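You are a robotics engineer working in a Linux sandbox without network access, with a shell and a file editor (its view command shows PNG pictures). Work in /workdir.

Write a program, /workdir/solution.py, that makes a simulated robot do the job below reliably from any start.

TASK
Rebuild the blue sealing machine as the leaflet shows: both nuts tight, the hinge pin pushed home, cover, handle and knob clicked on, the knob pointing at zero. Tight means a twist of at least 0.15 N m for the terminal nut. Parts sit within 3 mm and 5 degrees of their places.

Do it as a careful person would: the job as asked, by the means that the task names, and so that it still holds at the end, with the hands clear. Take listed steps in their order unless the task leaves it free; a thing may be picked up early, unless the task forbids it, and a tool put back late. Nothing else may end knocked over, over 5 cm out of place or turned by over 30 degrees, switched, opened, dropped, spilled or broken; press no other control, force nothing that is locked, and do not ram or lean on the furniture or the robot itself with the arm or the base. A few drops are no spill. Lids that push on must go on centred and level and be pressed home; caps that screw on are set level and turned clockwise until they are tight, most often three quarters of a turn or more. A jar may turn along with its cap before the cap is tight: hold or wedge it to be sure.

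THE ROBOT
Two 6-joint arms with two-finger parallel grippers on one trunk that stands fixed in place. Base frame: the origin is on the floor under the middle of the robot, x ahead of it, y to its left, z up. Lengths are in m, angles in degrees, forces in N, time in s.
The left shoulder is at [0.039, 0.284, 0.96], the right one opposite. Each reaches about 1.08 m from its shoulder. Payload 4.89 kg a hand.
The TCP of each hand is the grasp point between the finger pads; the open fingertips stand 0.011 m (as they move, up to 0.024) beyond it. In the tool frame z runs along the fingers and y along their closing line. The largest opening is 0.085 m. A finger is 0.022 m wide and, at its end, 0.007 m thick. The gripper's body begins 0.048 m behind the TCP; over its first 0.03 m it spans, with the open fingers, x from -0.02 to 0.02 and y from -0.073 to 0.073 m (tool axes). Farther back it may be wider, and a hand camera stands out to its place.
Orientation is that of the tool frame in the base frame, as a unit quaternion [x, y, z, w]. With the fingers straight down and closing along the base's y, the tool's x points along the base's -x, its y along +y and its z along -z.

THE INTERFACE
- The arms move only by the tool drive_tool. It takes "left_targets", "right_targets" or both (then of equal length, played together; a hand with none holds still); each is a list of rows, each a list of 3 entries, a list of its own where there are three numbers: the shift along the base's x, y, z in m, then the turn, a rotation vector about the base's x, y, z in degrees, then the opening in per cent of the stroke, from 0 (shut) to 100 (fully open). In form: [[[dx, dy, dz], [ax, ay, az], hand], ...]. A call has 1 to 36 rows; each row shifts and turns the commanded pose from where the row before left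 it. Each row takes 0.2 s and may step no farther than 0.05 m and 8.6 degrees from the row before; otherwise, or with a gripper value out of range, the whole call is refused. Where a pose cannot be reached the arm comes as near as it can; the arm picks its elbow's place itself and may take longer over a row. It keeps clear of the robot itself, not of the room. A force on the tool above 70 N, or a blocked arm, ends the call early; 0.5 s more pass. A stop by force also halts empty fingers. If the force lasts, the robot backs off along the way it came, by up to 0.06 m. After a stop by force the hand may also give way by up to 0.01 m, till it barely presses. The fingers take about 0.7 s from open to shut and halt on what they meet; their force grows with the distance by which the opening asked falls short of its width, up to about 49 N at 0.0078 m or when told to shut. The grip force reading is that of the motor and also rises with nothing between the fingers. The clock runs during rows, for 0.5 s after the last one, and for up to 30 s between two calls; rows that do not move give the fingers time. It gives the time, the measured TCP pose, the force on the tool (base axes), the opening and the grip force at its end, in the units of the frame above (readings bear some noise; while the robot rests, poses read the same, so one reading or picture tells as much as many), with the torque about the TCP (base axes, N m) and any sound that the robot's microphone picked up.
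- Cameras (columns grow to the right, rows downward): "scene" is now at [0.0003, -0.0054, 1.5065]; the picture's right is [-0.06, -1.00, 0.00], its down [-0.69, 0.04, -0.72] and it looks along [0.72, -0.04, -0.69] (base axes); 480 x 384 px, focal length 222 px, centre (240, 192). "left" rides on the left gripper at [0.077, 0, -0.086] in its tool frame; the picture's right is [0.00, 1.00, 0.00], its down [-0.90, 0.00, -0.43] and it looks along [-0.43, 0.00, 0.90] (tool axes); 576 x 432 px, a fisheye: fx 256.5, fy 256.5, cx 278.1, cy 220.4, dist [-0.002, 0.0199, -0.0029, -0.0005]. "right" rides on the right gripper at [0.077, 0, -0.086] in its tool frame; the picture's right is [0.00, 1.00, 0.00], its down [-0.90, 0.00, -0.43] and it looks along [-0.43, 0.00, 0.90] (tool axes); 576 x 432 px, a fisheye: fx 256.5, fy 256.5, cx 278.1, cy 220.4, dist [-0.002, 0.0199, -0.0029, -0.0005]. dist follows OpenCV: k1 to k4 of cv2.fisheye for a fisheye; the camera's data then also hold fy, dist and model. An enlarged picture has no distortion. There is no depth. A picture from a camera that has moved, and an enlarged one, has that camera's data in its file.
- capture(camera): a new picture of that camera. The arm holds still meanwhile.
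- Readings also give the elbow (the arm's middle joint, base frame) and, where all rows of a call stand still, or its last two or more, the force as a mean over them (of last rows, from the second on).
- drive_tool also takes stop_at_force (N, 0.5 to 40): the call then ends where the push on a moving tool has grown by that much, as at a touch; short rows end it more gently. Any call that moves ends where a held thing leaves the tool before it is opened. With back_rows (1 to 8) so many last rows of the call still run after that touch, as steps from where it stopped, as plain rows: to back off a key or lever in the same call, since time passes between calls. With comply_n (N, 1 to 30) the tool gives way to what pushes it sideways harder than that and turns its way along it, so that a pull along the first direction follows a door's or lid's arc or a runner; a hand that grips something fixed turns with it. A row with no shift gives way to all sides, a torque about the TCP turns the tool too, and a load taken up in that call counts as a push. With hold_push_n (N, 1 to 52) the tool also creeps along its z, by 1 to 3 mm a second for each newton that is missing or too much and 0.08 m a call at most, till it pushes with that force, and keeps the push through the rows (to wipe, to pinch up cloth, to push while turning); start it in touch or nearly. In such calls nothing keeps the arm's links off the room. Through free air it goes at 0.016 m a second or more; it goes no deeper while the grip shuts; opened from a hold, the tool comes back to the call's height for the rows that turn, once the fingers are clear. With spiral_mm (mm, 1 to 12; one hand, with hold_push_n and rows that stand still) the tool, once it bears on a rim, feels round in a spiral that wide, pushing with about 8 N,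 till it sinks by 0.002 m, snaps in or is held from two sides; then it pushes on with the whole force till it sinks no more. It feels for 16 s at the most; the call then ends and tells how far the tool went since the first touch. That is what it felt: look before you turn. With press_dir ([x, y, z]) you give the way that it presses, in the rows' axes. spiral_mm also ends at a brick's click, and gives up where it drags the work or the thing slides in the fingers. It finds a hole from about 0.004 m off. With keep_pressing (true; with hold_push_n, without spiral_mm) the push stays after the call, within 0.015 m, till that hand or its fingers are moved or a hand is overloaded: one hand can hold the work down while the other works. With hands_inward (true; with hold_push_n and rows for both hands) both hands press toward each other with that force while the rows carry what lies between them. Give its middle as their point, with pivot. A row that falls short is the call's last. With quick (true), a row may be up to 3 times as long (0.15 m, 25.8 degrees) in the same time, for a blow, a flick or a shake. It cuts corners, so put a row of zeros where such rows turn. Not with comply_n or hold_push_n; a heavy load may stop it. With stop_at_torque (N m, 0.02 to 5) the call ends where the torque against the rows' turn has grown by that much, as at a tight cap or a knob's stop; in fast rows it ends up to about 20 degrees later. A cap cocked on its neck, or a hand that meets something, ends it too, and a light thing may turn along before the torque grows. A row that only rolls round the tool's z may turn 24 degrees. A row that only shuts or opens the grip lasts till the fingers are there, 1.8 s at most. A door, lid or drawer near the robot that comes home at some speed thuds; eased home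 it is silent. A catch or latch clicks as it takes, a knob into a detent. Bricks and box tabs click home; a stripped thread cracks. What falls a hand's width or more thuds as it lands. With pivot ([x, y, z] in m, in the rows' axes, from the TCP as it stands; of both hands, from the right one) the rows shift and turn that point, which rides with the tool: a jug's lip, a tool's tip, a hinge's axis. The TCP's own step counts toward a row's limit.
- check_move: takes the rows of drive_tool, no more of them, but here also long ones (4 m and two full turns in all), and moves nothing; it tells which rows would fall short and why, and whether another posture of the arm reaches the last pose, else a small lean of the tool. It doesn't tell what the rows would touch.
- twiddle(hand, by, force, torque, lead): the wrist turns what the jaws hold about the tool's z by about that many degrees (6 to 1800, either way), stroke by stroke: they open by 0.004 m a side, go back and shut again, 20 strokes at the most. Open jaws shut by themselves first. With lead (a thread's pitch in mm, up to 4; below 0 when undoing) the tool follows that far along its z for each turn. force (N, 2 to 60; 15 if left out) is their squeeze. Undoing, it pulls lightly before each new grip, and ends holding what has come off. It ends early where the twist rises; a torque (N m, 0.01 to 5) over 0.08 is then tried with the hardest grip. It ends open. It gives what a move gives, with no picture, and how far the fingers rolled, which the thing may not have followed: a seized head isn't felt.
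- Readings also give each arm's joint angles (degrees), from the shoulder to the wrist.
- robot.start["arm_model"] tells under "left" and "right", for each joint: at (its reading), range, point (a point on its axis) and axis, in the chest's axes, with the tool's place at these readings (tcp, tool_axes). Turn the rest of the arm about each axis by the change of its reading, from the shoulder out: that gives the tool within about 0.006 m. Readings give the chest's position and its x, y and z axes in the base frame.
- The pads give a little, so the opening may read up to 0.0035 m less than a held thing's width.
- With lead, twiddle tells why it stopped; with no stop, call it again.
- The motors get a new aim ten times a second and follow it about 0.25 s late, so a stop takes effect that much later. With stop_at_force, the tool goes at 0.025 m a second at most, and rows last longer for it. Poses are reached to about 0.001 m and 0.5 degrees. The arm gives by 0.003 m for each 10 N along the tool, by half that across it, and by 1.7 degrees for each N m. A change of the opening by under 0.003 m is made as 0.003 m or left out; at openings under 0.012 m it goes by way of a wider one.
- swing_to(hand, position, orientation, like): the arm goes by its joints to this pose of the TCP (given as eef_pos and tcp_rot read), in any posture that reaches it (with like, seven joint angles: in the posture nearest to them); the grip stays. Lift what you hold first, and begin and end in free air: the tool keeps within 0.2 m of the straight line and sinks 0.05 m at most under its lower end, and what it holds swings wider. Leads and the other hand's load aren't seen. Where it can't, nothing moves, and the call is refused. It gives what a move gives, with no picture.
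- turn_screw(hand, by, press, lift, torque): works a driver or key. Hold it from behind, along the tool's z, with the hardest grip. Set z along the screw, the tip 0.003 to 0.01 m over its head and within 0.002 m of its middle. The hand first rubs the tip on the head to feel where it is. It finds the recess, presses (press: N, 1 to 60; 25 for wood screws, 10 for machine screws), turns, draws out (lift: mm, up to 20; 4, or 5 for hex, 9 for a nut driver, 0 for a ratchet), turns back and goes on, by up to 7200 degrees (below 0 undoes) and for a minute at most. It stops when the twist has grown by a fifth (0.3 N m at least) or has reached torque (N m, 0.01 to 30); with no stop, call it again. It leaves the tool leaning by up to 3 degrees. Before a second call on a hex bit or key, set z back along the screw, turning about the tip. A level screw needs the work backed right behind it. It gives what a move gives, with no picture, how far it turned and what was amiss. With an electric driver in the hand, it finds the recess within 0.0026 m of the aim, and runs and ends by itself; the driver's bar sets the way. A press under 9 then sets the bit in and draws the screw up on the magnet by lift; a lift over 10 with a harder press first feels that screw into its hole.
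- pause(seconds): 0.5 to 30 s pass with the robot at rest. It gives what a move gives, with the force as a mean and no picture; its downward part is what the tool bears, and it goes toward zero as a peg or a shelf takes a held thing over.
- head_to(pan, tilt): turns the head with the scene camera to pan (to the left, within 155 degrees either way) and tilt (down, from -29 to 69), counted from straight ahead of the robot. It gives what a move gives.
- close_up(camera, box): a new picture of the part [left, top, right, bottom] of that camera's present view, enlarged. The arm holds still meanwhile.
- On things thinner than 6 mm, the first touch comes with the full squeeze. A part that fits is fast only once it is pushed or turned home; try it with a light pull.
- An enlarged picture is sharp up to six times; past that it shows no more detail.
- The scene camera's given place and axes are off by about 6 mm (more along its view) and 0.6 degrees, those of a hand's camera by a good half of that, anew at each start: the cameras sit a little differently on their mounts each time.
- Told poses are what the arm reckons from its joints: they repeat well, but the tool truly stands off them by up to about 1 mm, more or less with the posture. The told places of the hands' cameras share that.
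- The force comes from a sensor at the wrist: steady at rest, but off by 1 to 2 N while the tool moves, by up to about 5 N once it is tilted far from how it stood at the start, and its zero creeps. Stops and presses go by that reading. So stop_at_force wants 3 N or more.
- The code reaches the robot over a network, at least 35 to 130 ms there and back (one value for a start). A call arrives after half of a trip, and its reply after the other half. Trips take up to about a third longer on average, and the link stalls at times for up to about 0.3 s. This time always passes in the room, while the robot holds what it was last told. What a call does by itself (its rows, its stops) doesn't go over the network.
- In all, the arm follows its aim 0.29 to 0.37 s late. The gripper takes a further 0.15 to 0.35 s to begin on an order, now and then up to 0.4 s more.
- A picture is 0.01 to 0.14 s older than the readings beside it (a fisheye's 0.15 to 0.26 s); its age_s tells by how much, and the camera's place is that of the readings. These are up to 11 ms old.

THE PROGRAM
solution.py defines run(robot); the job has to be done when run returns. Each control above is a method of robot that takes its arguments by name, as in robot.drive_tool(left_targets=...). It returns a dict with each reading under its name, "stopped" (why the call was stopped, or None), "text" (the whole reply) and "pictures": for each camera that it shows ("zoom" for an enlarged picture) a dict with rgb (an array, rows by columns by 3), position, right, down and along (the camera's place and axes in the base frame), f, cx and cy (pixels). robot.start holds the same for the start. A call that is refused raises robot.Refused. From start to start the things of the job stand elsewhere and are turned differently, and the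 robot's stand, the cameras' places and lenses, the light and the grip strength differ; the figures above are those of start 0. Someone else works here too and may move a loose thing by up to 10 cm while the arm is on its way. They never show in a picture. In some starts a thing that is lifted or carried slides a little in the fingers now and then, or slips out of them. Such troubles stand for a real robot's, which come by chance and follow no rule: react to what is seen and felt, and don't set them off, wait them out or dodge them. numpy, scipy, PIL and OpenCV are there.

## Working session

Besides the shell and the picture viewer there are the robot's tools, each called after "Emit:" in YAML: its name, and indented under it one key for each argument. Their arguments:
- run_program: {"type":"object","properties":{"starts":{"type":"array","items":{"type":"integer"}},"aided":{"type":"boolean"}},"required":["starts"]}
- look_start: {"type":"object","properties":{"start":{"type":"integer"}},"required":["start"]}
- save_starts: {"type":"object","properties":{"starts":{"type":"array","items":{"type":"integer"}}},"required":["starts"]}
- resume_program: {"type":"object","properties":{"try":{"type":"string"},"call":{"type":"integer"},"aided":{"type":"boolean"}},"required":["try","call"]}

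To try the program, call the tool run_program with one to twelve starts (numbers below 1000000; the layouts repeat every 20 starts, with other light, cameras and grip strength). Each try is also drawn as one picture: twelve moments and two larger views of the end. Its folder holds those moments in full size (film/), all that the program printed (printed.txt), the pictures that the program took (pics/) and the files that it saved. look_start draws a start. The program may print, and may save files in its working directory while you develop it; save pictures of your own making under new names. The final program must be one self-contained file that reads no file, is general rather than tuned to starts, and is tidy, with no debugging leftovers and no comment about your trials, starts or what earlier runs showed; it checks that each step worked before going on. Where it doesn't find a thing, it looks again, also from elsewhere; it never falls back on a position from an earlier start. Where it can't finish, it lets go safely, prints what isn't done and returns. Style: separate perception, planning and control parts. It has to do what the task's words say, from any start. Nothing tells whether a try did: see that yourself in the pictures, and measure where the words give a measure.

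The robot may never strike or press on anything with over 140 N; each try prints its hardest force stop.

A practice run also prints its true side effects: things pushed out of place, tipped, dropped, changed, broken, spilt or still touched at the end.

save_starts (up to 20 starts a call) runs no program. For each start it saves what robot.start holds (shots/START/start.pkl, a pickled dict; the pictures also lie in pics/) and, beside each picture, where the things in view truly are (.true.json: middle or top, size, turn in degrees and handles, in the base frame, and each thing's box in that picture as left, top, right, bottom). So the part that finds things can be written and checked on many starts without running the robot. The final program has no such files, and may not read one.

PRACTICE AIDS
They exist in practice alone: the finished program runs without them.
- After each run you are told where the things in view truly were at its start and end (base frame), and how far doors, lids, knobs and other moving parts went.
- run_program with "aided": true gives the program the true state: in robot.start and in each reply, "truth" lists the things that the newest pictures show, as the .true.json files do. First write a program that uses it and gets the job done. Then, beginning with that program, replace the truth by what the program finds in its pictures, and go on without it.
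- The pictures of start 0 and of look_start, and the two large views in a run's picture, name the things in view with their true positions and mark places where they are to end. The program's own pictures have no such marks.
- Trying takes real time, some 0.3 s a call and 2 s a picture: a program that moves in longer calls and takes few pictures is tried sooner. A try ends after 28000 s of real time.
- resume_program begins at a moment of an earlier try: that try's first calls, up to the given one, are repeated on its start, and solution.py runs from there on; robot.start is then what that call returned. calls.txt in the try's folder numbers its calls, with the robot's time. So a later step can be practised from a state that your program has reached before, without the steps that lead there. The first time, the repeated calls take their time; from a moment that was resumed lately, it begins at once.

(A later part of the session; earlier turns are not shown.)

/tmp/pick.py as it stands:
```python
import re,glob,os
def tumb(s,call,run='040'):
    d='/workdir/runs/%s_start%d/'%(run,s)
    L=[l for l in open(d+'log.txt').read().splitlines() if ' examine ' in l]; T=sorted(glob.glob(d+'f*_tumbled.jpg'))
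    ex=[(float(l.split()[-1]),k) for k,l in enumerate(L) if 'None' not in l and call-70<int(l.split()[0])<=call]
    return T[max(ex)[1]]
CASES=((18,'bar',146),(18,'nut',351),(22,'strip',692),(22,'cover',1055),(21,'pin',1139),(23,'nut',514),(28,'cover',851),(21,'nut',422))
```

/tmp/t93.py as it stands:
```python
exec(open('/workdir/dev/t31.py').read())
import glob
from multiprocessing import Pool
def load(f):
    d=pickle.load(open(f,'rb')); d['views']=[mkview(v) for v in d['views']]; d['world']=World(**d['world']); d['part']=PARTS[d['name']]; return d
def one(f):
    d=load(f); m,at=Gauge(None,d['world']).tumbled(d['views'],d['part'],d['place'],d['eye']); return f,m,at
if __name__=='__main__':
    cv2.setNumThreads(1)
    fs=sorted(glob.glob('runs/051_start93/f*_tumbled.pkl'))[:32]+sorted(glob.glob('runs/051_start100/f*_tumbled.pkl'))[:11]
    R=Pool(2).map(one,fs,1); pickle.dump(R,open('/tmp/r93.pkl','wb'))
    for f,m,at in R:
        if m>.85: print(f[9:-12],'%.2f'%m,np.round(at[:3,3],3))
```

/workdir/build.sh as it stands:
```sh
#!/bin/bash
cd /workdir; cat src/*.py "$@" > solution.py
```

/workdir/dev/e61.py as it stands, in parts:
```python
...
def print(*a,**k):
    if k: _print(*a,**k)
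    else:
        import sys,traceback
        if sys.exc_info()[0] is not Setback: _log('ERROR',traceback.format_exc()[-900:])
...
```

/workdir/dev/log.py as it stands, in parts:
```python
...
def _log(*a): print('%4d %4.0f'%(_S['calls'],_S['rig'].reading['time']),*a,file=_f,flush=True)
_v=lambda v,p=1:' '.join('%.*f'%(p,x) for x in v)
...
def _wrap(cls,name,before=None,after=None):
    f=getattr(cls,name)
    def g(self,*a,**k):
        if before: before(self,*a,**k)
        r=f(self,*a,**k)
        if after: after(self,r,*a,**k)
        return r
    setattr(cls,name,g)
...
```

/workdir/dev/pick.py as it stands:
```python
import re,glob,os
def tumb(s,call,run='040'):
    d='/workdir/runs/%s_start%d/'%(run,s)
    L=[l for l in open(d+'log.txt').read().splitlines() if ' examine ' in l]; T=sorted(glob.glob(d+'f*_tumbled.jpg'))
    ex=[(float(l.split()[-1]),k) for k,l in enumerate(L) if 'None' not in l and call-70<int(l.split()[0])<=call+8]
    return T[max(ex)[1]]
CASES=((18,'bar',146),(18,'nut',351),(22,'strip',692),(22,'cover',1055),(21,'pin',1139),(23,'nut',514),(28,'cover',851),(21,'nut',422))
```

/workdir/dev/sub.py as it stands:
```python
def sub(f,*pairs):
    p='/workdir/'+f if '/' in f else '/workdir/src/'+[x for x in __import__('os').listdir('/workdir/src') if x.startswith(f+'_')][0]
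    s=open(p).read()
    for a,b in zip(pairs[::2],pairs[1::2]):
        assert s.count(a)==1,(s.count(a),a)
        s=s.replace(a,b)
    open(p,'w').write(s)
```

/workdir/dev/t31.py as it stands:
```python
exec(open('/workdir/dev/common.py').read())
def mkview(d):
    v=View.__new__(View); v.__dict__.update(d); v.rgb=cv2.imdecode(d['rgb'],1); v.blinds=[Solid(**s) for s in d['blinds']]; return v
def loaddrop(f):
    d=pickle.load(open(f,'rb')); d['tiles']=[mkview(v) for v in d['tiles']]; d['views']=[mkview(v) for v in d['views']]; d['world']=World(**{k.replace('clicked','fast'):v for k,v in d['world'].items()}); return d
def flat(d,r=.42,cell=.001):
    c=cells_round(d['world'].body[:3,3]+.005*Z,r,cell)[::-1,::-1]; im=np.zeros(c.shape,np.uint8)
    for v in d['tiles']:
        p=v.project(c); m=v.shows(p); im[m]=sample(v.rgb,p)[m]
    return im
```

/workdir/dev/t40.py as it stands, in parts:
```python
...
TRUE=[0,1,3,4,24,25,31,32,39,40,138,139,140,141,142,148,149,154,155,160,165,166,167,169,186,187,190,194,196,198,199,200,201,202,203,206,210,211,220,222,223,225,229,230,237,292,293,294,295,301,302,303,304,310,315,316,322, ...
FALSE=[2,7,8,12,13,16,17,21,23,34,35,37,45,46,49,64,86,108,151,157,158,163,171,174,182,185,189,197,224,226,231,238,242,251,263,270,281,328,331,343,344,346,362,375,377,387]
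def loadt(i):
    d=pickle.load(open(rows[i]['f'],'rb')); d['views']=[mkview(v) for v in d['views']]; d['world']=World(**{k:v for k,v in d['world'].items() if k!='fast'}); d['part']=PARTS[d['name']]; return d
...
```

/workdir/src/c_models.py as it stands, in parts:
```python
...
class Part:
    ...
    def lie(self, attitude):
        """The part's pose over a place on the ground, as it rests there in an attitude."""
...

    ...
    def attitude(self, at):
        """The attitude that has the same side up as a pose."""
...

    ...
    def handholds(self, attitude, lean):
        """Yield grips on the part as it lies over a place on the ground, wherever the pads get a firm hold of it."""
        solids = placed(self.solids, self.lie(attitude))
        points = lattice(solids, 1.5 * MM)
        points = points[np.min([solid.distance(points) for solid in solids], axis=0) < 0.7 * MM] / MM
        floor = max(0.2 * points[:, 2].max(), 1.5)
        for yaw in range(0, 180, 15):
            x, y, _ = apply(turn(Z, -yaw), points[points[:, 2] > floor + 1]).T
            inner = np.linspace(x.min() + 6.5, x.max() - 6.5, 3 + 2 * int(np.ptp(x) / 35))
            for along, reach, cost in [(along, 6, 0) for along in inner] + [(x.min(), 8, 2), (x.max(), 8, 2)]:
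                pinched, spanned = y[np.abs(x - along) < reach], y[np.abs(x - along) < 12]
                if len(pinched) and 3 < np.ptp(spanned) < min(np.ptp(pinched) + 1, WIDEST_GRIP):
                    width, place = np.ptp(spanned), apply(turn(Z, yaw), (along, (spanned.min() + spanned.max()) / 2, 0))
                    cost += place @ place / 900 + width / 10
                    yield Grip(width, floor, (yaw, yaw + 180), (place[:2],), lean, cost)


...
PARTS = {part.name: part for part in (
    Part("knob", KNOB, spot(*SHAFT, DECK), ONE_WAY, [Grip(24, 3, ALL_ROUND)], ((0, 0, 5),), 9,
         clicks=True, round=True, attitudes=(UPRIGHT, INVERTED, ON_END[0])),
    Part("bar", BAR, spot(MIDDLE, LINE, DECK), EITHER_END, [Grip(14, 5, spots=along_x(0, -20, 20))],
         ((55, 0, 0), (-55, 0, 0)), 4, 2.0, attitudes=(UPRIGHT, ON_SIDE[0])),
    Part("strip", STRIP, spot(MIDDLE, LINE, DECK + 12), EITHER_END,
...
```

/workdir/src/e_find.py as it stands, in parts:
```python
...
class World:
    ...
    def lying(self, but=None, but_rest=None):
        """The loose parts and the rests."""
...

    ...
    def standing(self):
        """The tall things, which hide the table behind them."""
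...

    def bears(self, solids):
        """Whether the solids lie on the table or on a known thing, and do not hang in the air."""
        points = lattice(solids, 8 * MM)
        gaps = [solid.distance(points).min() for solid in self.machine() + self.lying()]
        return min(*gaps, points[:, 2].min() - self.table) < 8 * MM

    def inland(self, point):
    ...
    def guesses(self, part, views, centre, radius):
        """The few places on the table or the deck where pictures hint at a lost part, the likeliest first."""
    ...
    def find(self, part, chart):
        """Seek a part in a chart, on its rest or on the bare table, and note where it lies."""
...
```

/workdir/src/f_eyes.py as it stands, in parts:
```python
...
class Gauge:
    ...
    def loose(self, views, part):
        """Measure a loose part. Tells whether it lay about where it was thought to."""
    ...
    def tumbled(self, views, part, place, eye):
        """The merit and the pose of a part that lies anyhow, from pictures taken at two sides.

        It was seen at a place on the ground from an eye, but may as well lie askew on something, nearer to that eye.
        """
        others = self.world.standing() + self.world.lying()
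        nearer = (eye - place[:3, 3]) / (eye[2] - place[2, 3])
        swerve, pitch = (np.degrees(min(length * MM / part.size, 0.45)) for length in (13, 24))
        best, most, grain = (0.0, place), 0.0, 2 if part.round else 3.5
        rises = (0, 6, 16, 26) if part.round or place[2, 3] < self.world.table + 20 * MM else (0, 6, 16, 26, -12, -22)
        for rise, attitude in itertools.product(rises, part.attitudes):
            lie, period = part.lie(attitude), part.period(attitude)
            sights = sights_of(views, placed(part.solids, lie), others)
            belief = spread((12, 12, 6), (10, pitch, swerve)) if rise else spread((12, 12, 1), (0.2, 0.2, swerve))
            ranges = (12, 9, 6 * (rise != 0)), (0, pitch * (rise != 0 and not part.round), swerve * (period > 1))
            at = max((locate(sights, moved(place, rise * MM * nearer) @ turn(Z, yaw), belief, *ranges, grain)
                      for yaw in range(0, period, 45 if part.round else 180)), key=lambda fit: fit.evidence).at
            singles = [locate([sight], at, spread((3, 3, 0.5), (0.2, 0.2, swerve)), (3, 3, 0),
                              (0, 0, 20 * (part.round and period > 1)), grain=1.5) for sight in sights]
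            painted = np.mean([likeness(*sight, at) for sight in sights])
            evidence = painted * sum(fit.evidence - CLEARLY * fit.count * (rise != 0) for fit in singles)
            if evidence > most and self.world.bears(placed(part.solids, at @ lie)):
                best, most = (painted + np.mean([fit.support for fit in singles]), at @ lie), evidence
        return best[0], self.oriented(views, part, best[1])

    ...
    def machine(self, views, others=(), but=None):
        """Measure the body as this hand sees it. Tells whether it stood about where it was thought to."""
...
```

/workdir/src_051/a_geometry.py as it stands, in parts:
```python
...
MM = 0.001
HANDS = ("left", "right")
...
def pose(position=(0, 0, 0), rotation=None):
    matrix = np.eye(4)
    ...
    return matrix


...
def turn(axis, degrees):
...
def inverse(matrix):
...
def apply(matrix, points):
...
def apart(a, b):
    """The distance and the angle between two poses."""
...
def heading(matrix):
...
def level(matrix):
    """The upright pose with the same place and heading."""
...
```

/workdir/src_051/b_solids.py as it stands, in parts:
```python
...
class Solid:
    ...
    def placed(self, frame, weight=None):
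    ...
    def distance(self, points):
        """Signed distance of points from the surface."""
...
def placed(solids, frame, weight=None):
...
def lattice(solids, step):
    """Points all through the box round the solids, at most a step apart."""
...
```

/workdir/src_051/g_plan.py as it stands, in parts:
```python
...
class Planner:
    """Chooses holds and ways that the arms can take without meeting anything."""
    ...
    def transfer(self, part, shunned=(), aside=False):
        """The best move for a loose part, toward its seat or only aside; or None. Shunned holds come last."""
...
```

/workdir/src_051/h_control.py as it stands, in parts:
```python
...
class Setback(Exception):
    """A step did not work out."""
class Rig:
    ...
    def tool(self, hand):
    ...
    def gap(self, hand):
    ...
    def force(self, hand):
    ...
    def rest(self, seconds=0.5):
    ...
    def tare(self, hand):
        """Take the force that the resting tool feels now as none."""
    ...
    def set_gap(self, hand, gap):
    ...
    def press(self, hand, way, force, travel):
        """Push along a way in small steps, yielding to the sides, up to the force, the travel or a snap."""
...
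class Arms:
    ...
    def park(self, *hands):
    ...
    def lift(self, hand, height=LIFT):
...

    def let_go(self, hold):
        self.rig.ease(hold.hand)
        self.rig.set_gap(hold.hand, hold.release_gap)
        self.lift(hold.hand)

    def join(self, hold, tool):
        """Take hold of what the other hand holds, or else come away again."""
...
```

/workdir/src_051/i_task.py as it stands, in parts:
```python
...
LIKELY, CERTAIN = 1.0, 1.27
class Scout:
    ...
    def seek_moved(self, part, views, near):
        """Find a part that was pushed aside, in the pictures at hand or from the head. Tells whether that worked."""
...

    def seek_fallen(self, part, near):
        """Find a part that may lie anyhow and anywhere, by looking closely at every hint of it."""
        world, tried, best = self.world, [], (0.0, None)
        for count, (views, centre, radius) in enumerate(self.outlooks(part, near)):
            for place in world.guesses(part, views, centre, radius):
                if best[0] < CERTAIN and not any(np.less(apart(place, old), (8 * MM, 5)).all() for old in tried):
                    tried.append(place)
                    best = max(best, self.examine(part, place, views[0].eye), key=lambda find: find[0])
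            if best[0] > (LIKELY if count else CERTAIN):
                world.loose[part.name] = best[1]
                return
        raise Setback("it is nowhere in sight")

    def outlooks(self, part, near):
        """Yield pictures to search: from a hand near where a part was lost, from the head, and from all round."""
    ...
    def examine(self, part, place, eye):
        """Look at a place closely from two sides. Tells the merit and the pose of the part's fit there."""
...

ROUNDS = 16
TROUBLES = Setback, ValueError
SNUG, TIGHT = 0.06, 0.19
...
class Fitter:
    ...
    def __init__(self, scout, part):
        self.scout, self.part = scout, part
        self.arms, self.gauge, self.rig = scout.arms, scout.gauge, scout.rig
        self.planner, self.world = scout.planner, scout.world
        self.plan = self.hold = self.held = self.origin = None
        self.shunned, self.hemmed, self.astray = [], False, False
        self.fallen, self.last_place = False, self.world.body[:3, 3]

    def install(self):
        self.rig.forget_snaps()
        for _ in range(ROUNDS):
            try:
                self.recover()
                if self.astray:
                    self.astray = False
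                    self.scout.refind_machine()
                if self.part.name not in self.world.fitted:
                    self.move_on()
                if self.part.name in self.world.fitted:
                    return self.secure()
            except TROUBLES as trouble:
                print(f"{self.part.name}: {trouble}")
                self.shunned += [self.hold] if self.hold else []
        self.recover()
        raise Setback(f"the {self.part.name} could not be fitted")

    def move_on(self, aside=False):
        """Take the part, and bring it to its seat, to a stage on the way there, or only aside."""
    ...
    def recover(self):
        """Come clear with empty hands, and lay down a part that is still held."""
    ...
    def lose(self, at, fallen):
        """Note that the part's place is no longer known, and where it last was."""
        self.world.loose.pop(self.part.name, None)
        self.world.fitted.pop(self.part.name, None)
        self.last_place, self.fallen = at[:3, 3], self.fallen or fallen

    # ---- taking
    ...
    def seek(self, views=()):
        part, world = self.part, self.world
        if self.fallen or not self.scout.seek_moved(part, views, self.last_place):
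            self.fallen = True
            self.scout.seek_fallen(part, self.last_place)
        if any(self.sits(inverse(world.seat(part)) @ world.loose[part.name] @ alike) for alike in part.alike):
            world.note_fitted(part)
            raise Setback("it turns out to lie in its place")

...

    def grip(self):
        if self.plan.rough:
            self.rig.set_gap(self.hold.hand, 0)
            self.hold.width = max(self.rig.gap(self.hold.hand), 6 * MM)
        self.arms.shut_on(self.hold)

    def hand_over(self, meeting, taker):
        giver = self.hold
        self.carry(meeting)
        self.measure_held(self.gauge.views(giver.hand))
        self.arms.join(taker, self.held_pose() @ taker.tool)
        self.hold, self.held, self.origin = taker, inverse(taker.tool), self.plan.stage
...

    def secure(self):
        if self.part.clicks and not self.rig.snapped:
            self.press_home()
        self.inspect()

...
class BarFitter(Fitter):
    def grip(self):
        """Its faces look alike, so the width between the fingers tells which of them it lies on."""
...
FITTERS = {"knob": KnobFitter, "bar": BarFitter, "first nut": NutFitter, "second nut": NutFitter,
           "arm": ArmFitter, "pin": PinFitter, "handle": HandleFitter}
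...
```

View /tmp/m.png

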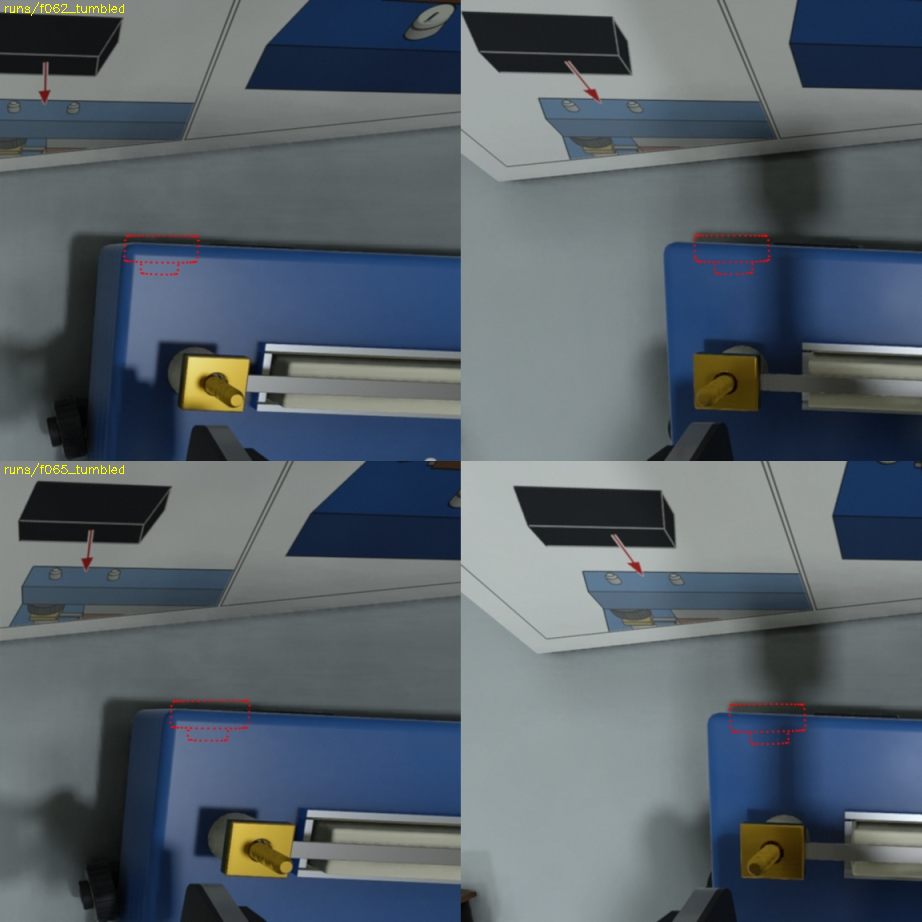

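```bash
cd /workdir && export OMP_NUM_THREADS=1 OPENBLAS_NUM_THREADS=1 && cat > /tmp/ed2.py <<'EOF'
exec(open('/workdir/dev/sub.py').read())
sub('e','''    def bears(self, solids):
        """Whether the solids lie on the table or on a known thing, and do not hang in the air."""
        points = lattice(solids, 8 * MM)
        gaps = [solid.distance(points).min() for solid in self.machine() + self.lying()]
        return min(*gaps, points[:, 2].min() - self.table) < 8 * MM
''','''    def admits(self, part, at):
        """Whether a part can lie at a pose: it is neither sunk in a known thing nor hanging in the air."""
        points = apply(at, lattice(part.solids, 8 * MM))
        gaps = np.min([points[:, 2] - self.table] + [solid.distance(points) for solid in self.standing() + self.lying()],
                      axis=0)
        return np.median(gaps) > -2 * MM and gaps.min() < 10 * MM
''')
sub('f','self.world.bears(placed(part.solids, at @ lie))','self.world.admits(part, at @ lie)')
EOF
python3 /tmp/ed2.py; cat > /tmp/t94.py <<'EOF'
exec(open('/workdir/dev/t40.py').read())
R=pickle.load(open('/workdir/dev/tumb.pkl','rb'))
def gaps(w,part,at):
    points = apply(at, lattice(part.solids, 8 * MM))
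    g=np.min([points[:, 2] - w.table] + [s.distance(points) for s in w.standing() + w.lying()],axis=0); return '%.0f/%.0f'%(g.min()*1000,np.median(g)*1000)
for ids in (TRUE,FALSE):
    o=[]
    for i in ids:
        d=loadt(i); o.append('%d%s:%.2f:%s%s'%(i,d['name'].split()[-1][:3],R[i][0],gaps(d['world'],d['part'],R[i][1]),'' if d['world'].admits(d['part'],R[i][1]) else ' REJ'))
    print(' '.join(o))
EOF
python3 /tmp/t94.py
```

```text
0kno:1.64:-0/8 1bar:1.80:-0/6 3str:1.68:0/12 4nut:1.66:1/7 24cov:1.75:-0/12 25arm:1.62:-1/14 31kno:1.57:-0/8 32bar:1.82:-1/6 39str:1.50:-0/2 40nut:1.61:-0/6 138nut:1.60:2/10 139cov:1.92:-1/7 140cov:1.96:-1/7 141arm:1.86:0/21 142pin:1.68:-7/5 148han:1.77:-0/7 149kno:1.48:1/9 154bar:1.96:-2/5 155str:1.35:-3/2 160nut:1.68:-0/6 165nut:1.56:2/8 166cov:1.81:-1/7 167arm:1.39:-2/19 169pin:1.46:-7/5 186han:1.87:0/8 187kno:1.52:0/8 190kno:1.60:0/12 194bar:1.73:-1/5 196nut:1.69:-2/3 198nut:1.54:-4/2 199nut:1.66:-0/6 200cov:1.76:-3/11 201arm:1.67:-5/16 202pin:1.43:-3/9 203pin:1.05:-11/-1 206pin:1.49:-6/4 210pin:1.44:-6/6 211han:1.81:-0/7 220bar:1.74:-0/6 222bar:1.57:0/6 223str:1.02:-6/3 225str:1.05:-6/-0 229str:1.46:-2/2 230nut:1.60:0/7 237nut:1.66:-0/6 292arm:1.57:-4/26 293pin:1.55:-6/6 294han:1.76:-1/7 295kno:1.56:0/12 301bar:1.76:-1/5 302str:1.14:0/43 303nut:1.69:-0/6 304nut:1.75:-1/11 310cov:1.51:-1/6 315cov:1.60:-3/5 316arm:1.67:-0/13 322kno:1.60:2/14 325bar:1.67:-1/7 330str:1.71:-1/1 336nut:1.68:1/7 337nut:1.79:-1/5 338cov:1.90:-2/7 341kno:1.29:-1/7 365bar:1.82:-0/11 366str:1.01:-1/6 367str:1.44:-1/1 368nut:1.64:1/7 373nut:1.64:-0/11 390nut:1.53:-1/3 391cov:1.90:-0/7 392arm:1.51:-1/12
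2str:0.93:-0/-0 7nut:0.58:-8/1 8nut:0.54:18/28 REJ 12nut:0.56:18/25 REJ 13nut:0.71:-9/0 16nut:0.62:-11/-0 17nut:1.01:8/22 21nut:0.67:-17/-3 REJ 23nut:0.25:-18/-3 REJ 34bar:0.69:1/16 35bar:1.05:9/18 37bar:1.21:-1/1 45nut:0.63:27/39 REJ 46nut:0.57:-4/1 49nut:0.00:13/27 REJ 64nut:0.70:-3/5 86nut:0.87:1/14 108nut:0.48:-5/0 151kno:1.01:-1/2 157nut:0.31:-19/-4 REJ 158nut:0.34:-9/-0 163nut:0.68:-11/-1 171pin:1.27:-7/4 174pin:0.67:-3/7 182pin:0.59:-5/2 185pin:0.63:-1/16 189kno:0.46:-0/12 197nut:0.00:-4/0 224str:0.93:-23/-15 REJ 226str:0.96:-16/-5 REJ 231nut:0.25:-6/0 238cov:0.62:-0/8 242cov:0.60:0/8 251cov:0.00:-0/8 263cov:0.55:2/17 270cov:0.74:19/30 REJ 281cov:0.51:-3/11 328str:0.82:-4/6 331str:0.79:-3/5 343kno:0.60:-12/-0 344kno:0.90:-1/2 346kno:0.56:5/20 362bar:0.95:-1/0 375nut:0.84:-8/2 377nut:0.87:-3/3 387nut:0.42:-5/-0
```

```bash
cd /workdir && export OMP_NUM_THREADS=1 OPENBLAS_NUM_THREADS=1 && cat > /tmp/ed3.py <<'EOF'
exec(open('/workdir/dev/sub.py').read())
sub('e','''        gaps = np.min([points[:, 2] - self.table] + [solid.distance(points) for solid in self.standing() + self.lying()],
                      axis=0)
''','''        to_things = [solid.distance(points) for solid in self.standing() + self.lying()]
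        gaps = np.min([points[:, 2] - self.table] + to_things, axis=0)
''')
sub('i','''    def seek_fallen(self, part, near):
        """Find a part that may lie anyhow and anywhere, by looking closely at every hint of it."""
        world, tried, best = self.world, [], (0.0, None)
        for count, (views, centre, radius) in enumerate(self.outlooks(part, near)):
            for place in world.guesses(part, views, centre, radius):
                if best[0] < CERTAIN and not any(np.less(apart(place, old), (8 * MM, 5)).all() for old in tried):
                    tried.append(place)
                    best = max(best, self.examine(part, place, views[0].eye), key=lambda find: find[0])
            if best[0] > (LIKELY if count else CERTAIN):
                world.loose[part.name] = best[1]
                return
        raise Setback("it is nowhere in sight")
''','''    def seek_fallen(self, part, last, patience):
        """Find a part that may lie anyhow and anywhere, by looking closely at every hint of it and where it last was.

        A doubtful find counts only when so many further outlooks show nothing better. Tells whether there was a find.
        """
        world, tried, best = self.world, [], (0.0, None)
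        beneath = level(last @ inverse(part.lie(part.attitude(last))))
        beneath[2, 3] = world.table
        for count, (views, centre, radius) in enumerate(self.outlooks(part, last[:3, 3])):
            for place in world.guesses(part, views, centre, radius) + [beneath]:
                if best[0] < CERTAIN and not any(np.less(apart(place, old), (8 * MM, 5)).all() for old in tried):
                    tried.append(place)
                    best = max(best, self.examine(part, place, views[0].eye), key=lambda find: find[0])
            if best[0] > (CERTAIN if count < patience else LIKELY):
                break
        if best[0] > LIKELY:
            world.loose[part.name] = best[1]
        return best[0] > LIKELY
''',
'''        self.fallen, self.last_place = False, self.world.body[:3, 3]
''','''        self.fallen, self.last_pose, self.searches = False, self.world.body, []
''',
'''                self.shunned += [self.hold] if self.hold else []
        self.recover()
''','''                self.shunned += [self.hold] if self.hold else []
            if self.searches.count(False) == VAIN_SEARCHES:
                break
        self.recover()
''',
'''ROUNDS = 16
''','''ROUNDS, VAIN_SEARCHES = 16, 3
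''',
'''        self.last_place, self.fallen = at[:3, 3], self.fallen or fallen
''','''        self.last_pose, self.fallen = at, self.fallen or fallen
''',
'''        if self.fallen or not self.scout.seek_moved(part, views, self.last_place):
            self.fallen = True
            self.scout.seek_fallen(part, self.last_place)
''','''        if self.fallen or not self.scout.seek_moved(part, views, self.last_pose[:3, 3]):
            self.fallen = True
            self.searches.append(self.scout.seek_fallen(part, self.last_pose, 1 + 2 * len(self.searches)))
            if not self.searches[-1]:
                raise Setback("it is nowhere in sight")
''',
'''    def secure(self):
        """Run the nut down with''','''    def grip(self):
        """What is found after a fall may be the other nut, which is fast in the machine. A light pull tells."""
        hand = self.hold.hand
        self.rig.tare(hand)
        super().grip()
        if self.fallen and not self.arms.tug(hand):
            self.astray = True
            raise Setback("what the fingers hold is not loose")

    def secure(self):
        """Run the nut down with''')
sub('h','''    def let_go(self, hold):
''','''    def tug(self, hand, force=4):
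        """Pull lightly at what the fingers hold. Tells whether it comes."""
        self.rig.press(hand, Z, force, 6 * MM)
        return -self.rig.force(hand)[2] < force

    def let_go(self, hold):
''')
EOF
python3 /tmp/ed3.py; grep -n "last_place" src/*.py dev/*.py; cat > /tmp/t93c.py <<'EOF'
exec(open('/tmp/t93.py').read().split("if __name__")[0])
R=pickle.load(open('/tmp/r93.pkl','rb'))
st=pickle.load(open('runs/051_start93/state_first_nut.pkl','rb'))
for f,m,at in R:
    if m>1.3 and '93' in f:
        d=load(f); w=d['world']; w.loose[d['name']]=at; P=Planner(st['start'],w); t=time.time(); p=P.transfer(d['part'])
        if p: 
            H=p.hold; T=inverse(w.body)@at@p.first@H.pick; print(H.hand,'rough',p.rough,'w',H.width,'anchor',H.anchor[:3,3]*1000,'cost',H.cost,'spare',H.spare,'tool',T[:3,3]*1000,T[:3,2],T[:3,1],time.time()-t)
        else: print(None)
EOF
python3 /tmp/t93c.py; ./build.sh && python3 dev/lint.py
```

```text
left rough True w 0.0246397799735892 anchor [-0.701 -0.767  5.372] cost 2.71534662380762 spare 0.016 tool [-148.855  -16.03    29.244] [ 0.173  0.003 -0.985] [ 0.02  -1.     0.001] 5.540505647659302
left rough True w 0.024640665247981402 anchor [-0.701 -0.767  5.372] cost 2.715436025509547 spare 0.016 tool [-148.795  -17.777   29.049] [ 0.173 -0.001 -0.985] [ 0.002  1.    -0.001] 5.552581071853638
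left rough True w 0.024638972108682752 anchor [-0.7   -0.767  5.371] cost 2.7152671198014113 spare 0.016 tool [-148.668  -17.807   28.956] [ 0.173 -0.002 -0.985] [ 0.008  1.    -0.001] 5.622759819030762
2815
```

```bash
cd /workdir && grep -n "plan\|SETBACK\|  !" runs/051_start93/log.txt | sed -n '8,32p' | cut -c1-220; cat > /tmp/t93d.py <<'EOF'
exec(open('/tmp/t93.py').read().split("if __name__")[0])
R=pickle.load(open('/tmp/r93.pkl','rb'))
st=pickle.load(open('runs/051_start93/state_first_nut.pkl','rb'))
for f,m,at in R:
    if m>1.3 and '93' in f:
        d=load(f); w=d['world']; w.loose[d['name']]=at; P=Planner(st['start'],w); part=d['part']
        print((inverse(w.body)@at)[:3]*[1,1,1,1000])
        attitude=part.attitude(at); ail=turn(Z, -heading(at @ inverse(attitude))) @ pose(rotation=at[:3, :3])
        for g in part.handholds(ail,40): print('%.1f'%g.width,g.yaws,np.round(g.spots[0],1),'%.1f'%g.cost)
        break
EOF
python3 /tmp/t93d.py
```

```text
135: 209  284 SETBACK the left arm was stopped (stopped in row 8 (left hand): the held thing left the tool; the commanded pose is now the measured one)
146: 301  606  plan left lean -10 yaw -90 at -1 -1 5 cost 2.7 spare 16 src 0.861 0.070 0.741 119 up 1.0 -0.0 0.0 STAGE 0.728 0.144 0.742 16 up 1.0 -0.0 0.0 ROUGH  first nut
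147: 303  631    ! drive_tool stopped: stopped in row 1 (left hand): the force on the tool changed by as much as was asked; the commanded pose now lies on the row's line, as far along as the tool got heard: None
148: 303  631 SETBACK the fingers met something on the way down
164: 403  976 SETBACK no hand can take it where it lies
177: 473 1238 SETBACK no hand can take it where it lies
186: 506 1372  plan left lean 10 yaw 90 at -1 -1 5 cost 2.7 spare 16 src 0.859 0.070 0.741 119 up 1.0 -0.0 0.0 STAGE 0.725 0.149 0.742 76 up 1.0 -0.0 0.0 ROUGH  first nut
187: 508 1390    ! drive_tool stopped: stopped in row 1 (left hand): the force on the tool changed by as much as was asked; the commanded pose now lies on the row's line, as far along as the tool got heard: None
188: 508 1390 SETBACK the fingers met something on the way down
196: 533 1453 SETBACK no hand can take it where it lies
208: 593 1671  plan left lean 10 yaw 90 at -1 -1 5 cost 2.7 spare 16 src 0.859 0.070 0.741 96 up 1.0 0.0 0.0 STAGE 0.725 0.149 0.742 54 up 1.0 0.0 0.0 ROUGH  first nut
209: 595 1688    ! drive_tool stopped: stopped in row 1 (left hand): the force on the tool changed by as much as was asked; the commanded pose now lies on the row's line, as far along as the tool got heard: None
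210: 595 1688 SETBACK the fingers met something on the way down
218: 621 1751 SETBACK no hand can take it where it lies
231: 695 2027  plan left lean -10 yaw -90 at -1 -1 5 cost 2.7 spare 16 src 0.859 0.070 0.740 97 up 1.0 0.0 0.0 STAGE 0.728 0.144 0.742 -6 up 1.0 0.0 0.0 ROUGH  first nut
232: 698 2046    ! drive_tool stopped: stopped in row 1 (left hand): the force on the tool changed by as much as was asked; the commanded pose now lies on the row's line, as far along as the tool got heard: None
233: 698 2046 SETBACK the fingers met something on the way down
250: 810 2432 SETBACK no hand can take it where it lies
267: 915 2844 SETBACK no hand can take it where it lies
283:1016 3250 SETBACK no hand can take it where it lies
301:1136 3755  plan left lean 10 yaw 90 at -1 -1 5 cost 2.7 spare 16 src 0.859 0.070 0.741 119 up 1.0 -0.0 0.0 STAGE 0.725 0.149 0.742 77 up 1.0 -0.0 0.0 ROUGH  first nut
302:1139 3776    ! drive_tool stopped: stopped in row 1 (left hand): the force on the tool changed by as much as was asked; the commanded pose now lies on the row's line, as far along as the tool got heard: None
303:1139 3776 SETBACK the fingers met something on the way down
310:1159 3820 SETBACK no hand can take it where it lies
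322:1222 4064  plan left lean 10 yaw 90 at -1 -1 5 cost 2.7 spare 16 src 0.859 0.070 0.741 119 up 1.0 -0.0 0.0 STAGE 0.725 0.149 0.742 77 up 1.0 -0.0 0.0 ROUGH  first nut
[[   0.       0.278    0.961 -150.499]
 [   0.001   -0.961    0.278  -18.207]
 [   1.       0.      -0.001   11.124]]
23.3 (0, 180) [0.3 0. ] 2.3
23.3 (0, 180) [-0.  0.] 2.3
23.3 (0, 180) [-0.3  0. ] 2.3
23.3 (0, 180) [-6.2  0. ] 4.4
23.3 (0, 180) [6.2 0. ] 4.4
24.6 (15, 195) [-2.5 -0.1] 2.5
24.6 (15, 195) [-0.9  0.3] 2.5
24.6 (15, 195) [0.8 0.8] 2.5
24.6 (15, 195) [-8.8 -1.8] 4.6
24.3 (30, 210) [-4.6 -1.4] 2.5
24.3 (30, 210) [-1.8  0.2] 2.4
24.3 (30, 210) [1.  1.8] 2.4
22.3 (45, 225) [-2.1  0. ] 2.2
19.4 (60, 240) [1.  4.7] 2.0
12.4 (90, 270) [-0.  -5.2] 1.3
12.4 (90, 270) [-0.  0.] 1.2
12.4 (90, 270) [-0.   5.2] 1.3
12.4 (90, 270) [ -0.  -11.7] 3.4
12.4 (90, 270) [-0.  11.7] 3.4
19.4 (120, 300) [ 1.  -4.7] 2.0
22.3 (135, 315) [-2.1  0. ] 2.2
24.3 (150, 330) [ 1.  -1.8] 2.4
24.3 (150, 330) [-1.8 -0.2] 2.4
24.3 (150, 330) [-4.6  1.4] 2.5
24.6 (165, 345) [ 0.8 -0.8] 2.5
24.6 (165, 345) [-0.9 -0.3] 2.5
24.6 (165, 345) [-2.5  0.1] 2.5
24.6 (165, 345) [-8.8  1.8] 4.6
```

```bash
cd /workdir && export OMP_NUM_THREADS=1 OPENBLAS_NUM_THREADS=1 && cat > /tmp/ed4.py <<'EOF'
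exec(open('/workdir/dev/sub.py').read())
sub('c','''            for along, reach, cost in [(along, 6, 0) for along in inner] + [(x.min(), 8, 2), (x.max(), 8, 2)]:
''','''            outer = x.min(), x.min() + 3, x.max() - 3, x.max()
            for along, reach, cost in [(along, 6, 0) for along in inner] + [(along, 8, 1) for along in outer]:
''')
EOF
python3 /tmp/ed4.py; python3 /tmp/t93c.py
```

```text
left rough True w 0.0246397799735892 anchor [-0.7   -1.672  1.991] cost 3.736529959294534 spare 0.016 tool [-152.354  -16.099   29.247] [ 0.173  0.003 -0.985] [ 0.02  -1.     0.001] 6.981717348098755
left rough True w 0.024640665247981402 anchor [-0.7   -1.673  1.991] cost 3.7366223755029027 spare 0.016 tool [-152.295  -17.769   29.052] [ 0.173 -0.001 -0.985] [ 0.002  1.    -0.001] 7.1082563400268555
left rough True w 0.024638972108682752 anchor [-0.698 -1.673  1.991] cost 3.736454824652379 spare 0.016 tool [-152.168  -17.778   28.959] [ 0.173 -0.002 -0.985] [-0.008 -1.     0.001] 7.198866844177246
```

```bash
cd /workdir && cat > dev/e74.py <<'EOF'
name=[n for n in PARTS if n not in world.fitted][0]
F=FITTERS.get(name,Fitter)(scout,PARTS[name])
rig.rest()
h=min(HANDS,key=lambda h:rig.gap(h))
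F.lose(rig.tool(h)@turn(X,180),fallen=True)
rig.set_gap(h,.04); arms.lift(h)
_wrap(Arms,'tug',None,lambda A,r,h:_log('  tug',r,_v(A.rig.force(h),1)))
try: F.install()
except Setback as s: print('gave up',s)
arms.park(*HANDS)
EOF
./build.sh dev/log.py; echo "/workdir/runs/051_start93/state_first_nut.pkl /workdir/dev/e74.py" > resume.txt; grep -n "SETBACK" runs/051_start100/log.txt | head -5 | cut -c1-150; sed -n 207,211p runs/051_start93/calls.txt | cut -c1-150
```

```text
152: 270  435 SETBACK the left arm was stopped (stopped in row 8 (left hand): the held thing left the tool; the commanded pose is now the measured one
161: 314  576 SETBACK the left arm was stopped (stopped in row 8 (left hand): the held thing left the tool; the commanded pose is now the measured one
174: 368  728 SETBACK the machine is not made out under the hand
184: 387  763 SETBACK the hands' cameras do not make out the machine's body
197: 424  865 SETBACK the machine is not made out under the hand
207 279.9 s drive_tool
208 281.4 s drive_tool
209 283.5 s drive_tool
210 285.4 s drive_tool
211 286.5 s drive_tool
```

Emit:
resume_program:
  try: "051_start93"
  call: 209

```text
start 93: the program ran to its end; ended at 770 s after 228 calls; force stops 0; side effects: none; picture: runs/052_start93/film.png
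truly, at the start (base frame, m): sealing machine body middle [0.872, -0.082, 0.781], turned -92.0 degrees; insulating bar middle [0.72, 0.21, 0.736], turned -82.0 degrees; heating strip middle [0.749, -0.05, 0.748], turned -91.0 degrees; pressing arm middle [0.745, -0.29, 0.751], turned 84.0 degrees; hinge pin middle [0.92, -0.258, 0.755], turned -86.0 degrees; terminal nut middle [0.91, 0.174, 0.736], turned -39.0 degrees; terminal nut middle [0.708, 0.078, 0.736], turned 121.0 degrees; strip cover middle [0.843, 0.233, 0.738], turned -88.0 degrees; arm handle middle [1.016, 0.239, 0.737], turned -121.0 degrees; timer knob middle [0.98, -0.374, 0.738], turned 35.0 degrees; strip rest middle [0.749, -0.05, 0.738], turned -91.0 degrees
truly, at the end (base frame, m): sealing machine body middle [0.871, -0.081, 0.781], turned -92.0 degrees; insulating bar middle [0.888, -0.055, 0.785], turned -92.0 degrees; heating strip middle [0.888, -0.055, 0.793], turned -92.0 degrees; pressing arm middle [0.745, -0.29, 0.751], turned 84.0 degrees; hinge pin middle [0.92, -0.258, 0.755], turned -86.0 degrees; terminal nut middle [0.891, 0.028, 0.802], turned -6.0 degrees; terminal nut middle [0.708, 0.078, 0.736], turned 121.0 degrees; strip cover middle [0.843, 0.233, 0.738], turned -88.0 degrees; arm handle middle [1.016, 0.239, 0.737], turned -121.0 degrees; timer knob middle [0.841, -0.05, 0.787], turned -92.0 degrees
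```

```bash
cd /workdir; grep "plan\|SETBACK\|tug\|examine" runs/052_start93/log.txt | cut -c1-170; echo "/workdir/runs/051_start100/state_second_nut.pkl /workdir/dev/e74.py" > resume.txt
```

```text
 212  317  examine 0.844 -0.047 0.779 -> 0.846 -0.051 0.780 11 up -0.0 0.0 1.0 sup 0.81
 219  347  examine 0.864 0.060 0.730 -> 0.861 0.070 0.741 96 up 1.0 0.0 0.0 sup 1.48
 219  347  plan left lean 10 yaw 90 at -1 -2 2 cost 3.7 spare 16 src 0.861 0.070 0.741 96 up 1.0 0.0 0.0 STAGE 0.725 0.149 0.742 53 up 1.0 0.0 0.0 ROUGH  first nut
 229  388   tug True -0.5 0.4 -1.5
 256  431  examine 0.724 0.142 0.730 -> 0.728 0.147 0.741 57 up 1.0 0.0 0.0 sup 1.66
 256  431  plan left lean 45 yaw -180 at 0 0 12 cost 0.0 spare 16 src 0.728 0.147 0.741 57 up 1.0 0.0 0.0 STAGE 0.722 0.144 0.730 60 up 0.0 0.0 1.0   first nut
 266  463   tug True -0.5 -0.2 -1.2
 291  505  examine 0.723 0.143 0.730 -> 0.723 0.144 0.729 5 up 0.0 0.0 1.0 sup 1.76
 291  505  plan left lean 10 yaw 0 at 0 0 9 cost 0.2 spare 16 src 0.723 0.144 0.729 5 up 0.0 0.0 1.0    first nut
 304  536   tug True -0.1 0.0 -0.5
```

Emit:
resume_program:
  try: "051_start100"
  call: 270

```text
start 100: the program ran to its end; ended at 3340 s after 773 calls; force stops 0; side effects: bs nut on the floor; picture: runs/053_start100/film.png
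truly, at the start (base frame, m): sealing machine body middle [0.792, -0.039, 0.781], turned -85.0 degrees; insulating bar middle [0.679, 0.139, 0.736], turned -93.0 degrees; heating strip middle [0.66, -0.048, 0.748], turned -93.0 degrees; pressing arm middle [0.7, -0.304, 0.751], turned -88.0 degrees; hinge pin middle [0.777, -0.258, 0.755], turned -110.0 degrees; terminal nut middle [0.802, 0.303, 0.736], turned -9.0 degrees; terminal nut middle [0.795, 0.145, 0.736], turned 72.0 degrees; strip cover middle [0.715, 0.279, 0.738], turned -115.0 degrees; arm handle middle [0.886, 0.225, 0.737], turned 77.0 degrees; timer knob middle [0.914, -0.321, 0.738], turned -123.0 degrees; strip rest middle [0.66, -0.048, 0.738], turned -93.0 degrees; pin rest middle [0.777, -0.259, 0.743], turned -110.0 degrees
truly, at the end (base frame, m): sealing machine body middle [0.791, -0.038, 0.781], turned -85.0 degrees; insulating bar middle [0.804, -0.01, 0.785], turned 95.0 degrees; heating strip middle [0.804, -0.009, 0.793], turned -86.0 degrees; pressing arm middle [0.7, -0.304, 0.751], turned -88.0 degrees; hinge pin middle [0.777, -0.258, 0.755], turned -110.0 degrees; terminal nut middle [0.797, 0.073, 0.802], turned -79.0 degrees; strip cover middle [0.715, 0.279, 0.738], turned -115.0 degrees; arm handle middle [0.886, 0.225, 0.737], turned 77.0 degrees; timer knob middle [0.757, -0.011, 0.787], turned -85.0 degrees
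second nut: it is nowhere in sight
second nut: it is nowhere in sight
second nut: it is nowhere in sight
gave up the second nut could not be fitted
```

```bash
cd /workdir && export OMP_NUM_THREADS=1 OPENBLAS_NUM_THREADS=1 && rm -f resume.txt && python3 - <<'EOF'
exec(open('/workdir/dev/sub.py').read())
sub('i','ROUNDS, VAIN_SEARCHES = 16, 3','ROUNDS, VAIN_SEARCHES = 16, 2')
EOF
grep examine runs/053_start100/log.txt | grep sup | awk '{print $NF}' | sort -n | tail -4; cat dev/t48.py | head -30
```

```text
0.85
0.92
0.97
0.98
exec(open('/workdir/dev/t31.py').read()); exec(open('/workdir/dev/pick.py').read())
from multiprocessing import Pool
cv2.setNumThreads(1)
def case(s,call,run='040'):
    f=tumb(s,call,run)[:-3]+'pkl'; d=pickle.load(open(f,'rb')); W=World(**d['world']); part=PARTS[d['name']]
    S=pickle.load(open(os.path.dirname(f)+'/state_knob.pkl','rb'))['start']; c='/tmp/at_%s_%d_%d.pkl'%(run,s,call)
    if not os.path.exists(c): pickle.dump(Gauge(None,W).tumbled([mkview(v) for v in d['views']],part,d['place'],d['eye']),open(c,'wb'))
    m,at=pickle.load(open(c,'rb'))
    W.loose[part.name]=at
    return Planner(S,W),W,part,m
def step(P,W,part,T):
    H=T.hold; src=W.loose[part.name]@T.first; a=moved(src@H.pick,LIFT*Z); ld=lambda H:placed(part.solids,inverse(H.tool))
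    s=H.hand[0]+('R' if T.rough else '')+'w%.0f'%(H.width*1000); R=[P.route(H.hand,PARKED[H.hand],a,H.open_gap)]
    if T.relay:
        M,K=T.relay; R+=[P.route(H.hand,a,M@H.tool,H.width,ld(H),part.name),P.route(K.hand,PARKED[K.hand],M@K.tool@shift(z=-STAND_OFF),K.open_gap,but=part.name),P.route(H.hand,M@H.tool@shift(z=-STAND_OFF),PARKED[H.hand],H.open_gap,but=part.name)]
        s+=' x%.0f>x%.0f'%(H.anchor[0,3]*1000,K.anchor[0,3]*1000); H=K; a=M@K.tool
    if T.stage is not None:
        R+=[P.route(H.hand,a,moved(T.stage@T.alike@H.tool,LIFT*Z),H.width,ld(H),part.name)]; W.loose[part.name]=T.stage@T.alike; s+=' u'+','.join('%.0f'%abs(x) for x in T.stage[2,:3])
    else: s+=' seat'
    return s+''.join(' NOROUTE%d'%k for k,r in enumerate(R) if r is None)
def one(a):
    P,W,part,m=case(*map(int,a.split(':'))); s='%s %s m%.1f:'%(a,part.name,m)
    for k in range(6):
        t=time.time(); T=P.transfer(part); t=time.time()-t
        if T is None:
            s+=' NONE %.0fs'%t; c=P.crowd(part)
            for q in c:
                U=P.transfer(q,aside=True); s+=' {%s %s}'%(q.name,U and step(P,W,q,U))
            if c and k<2: continue
            break
```

```bash
cd /workdir && export OMP_NUM_THREADS=1 OPENBLAS_NUM_THREADS=1 && ls /tmp/at_040_* | sed 's/.*at_040_//; s/.pkl//; s/_/:/' | tr '\n' ' ' > /tmp/cases.txt; cat /tmp/cases.txt; echo; sed -i "s/W=World(\*\*d\['world'\])/W=World(**{k:v for k,v in d['world'].items() if k!='fast'})/" dev/t48.py; timeout 550 python3 dev/t48.py $(cat /tmp/cases.txt) 2>&1 | cut -c1-200 | tail -40
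```

```text
14:1198 18:146 18:351 18:785 21:1139 21:422 22:1055 22:692 23:514 26:820 28:1040 28:1100 28:135 32:118 32:510 
18:146 bar m1.6: [lw12 u1,0,0 8s] [lw14 u0,0,1 0s] [rw14 seat 0s]
14:1198 arm m1.7: [rw16 x48>x-17 u0,0,1 13s] [rw26 seat 0s]
18:351 first nut m1.7: [lRw24 u1,0,0 4s] [lw23 u0,0,1 0s] [lw23 seat 0s]
21:1139 pin m1.2: [rw16 seat 2s]
21:422 second nut m1.6: [lRw12 u1,0,0 9s] [lw23 u0,0,1 0s] [rw23 seat 0s]
18:785 cover m1.8: [lw27 x39>x-26 u0,1,0 14s] [rw16 x-39>x26 u0,0,1 7s] [rw27 seat 0s]
22:692 strip m1.6: [lRw21 u0,0,1 6s] [lw16 u0,0,1 0s] [rw5 seat 0s]
23:514 first nut m1.2: [lw23 seat 0s]
22:1055 cover m1.7: [rw27 x39>x-26 u0,1,0 14s] [rw16 x-39>x26 u0,0,1 7s] [rw27 seat 0s]
28:1040 cover m1.8: [lw27 seat 0s]
28:1100 arm m1.7: [rw16 x48>x-17 u0,0,1 11s] [rw26 seat 0s]
26:820 arm m1.6: [rw26 x-17>x48 u0,1,0 24s] [rw16 x48>x-17 u0,0,1 12s] [lw26 seat 0s]
32:118 knob m1.8: [rw24 seat 0s]
32:510 cover m1.8: [rw16 x26>x-39 u0,0,1 8s] [rw27 seat 0s]
28:135 bar m1.4: NONE 62s {cover lRw27 u0,0,1} [lRw13 u0,1,0 55s] [rw12 x-40>x27 u0,0,1 9s] [rw14 seat 0s]
```

```bash
cd /workdir && ./build.sh && python3 dev/lint.py && ./build.sh dev/log.py && ls resume.txt; df -h /workdir | tail -1
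```

```text
2816
/dev/vda        252G   21G   61G  26% /ls: cannot access 'resume.txt': No such file or directory
```

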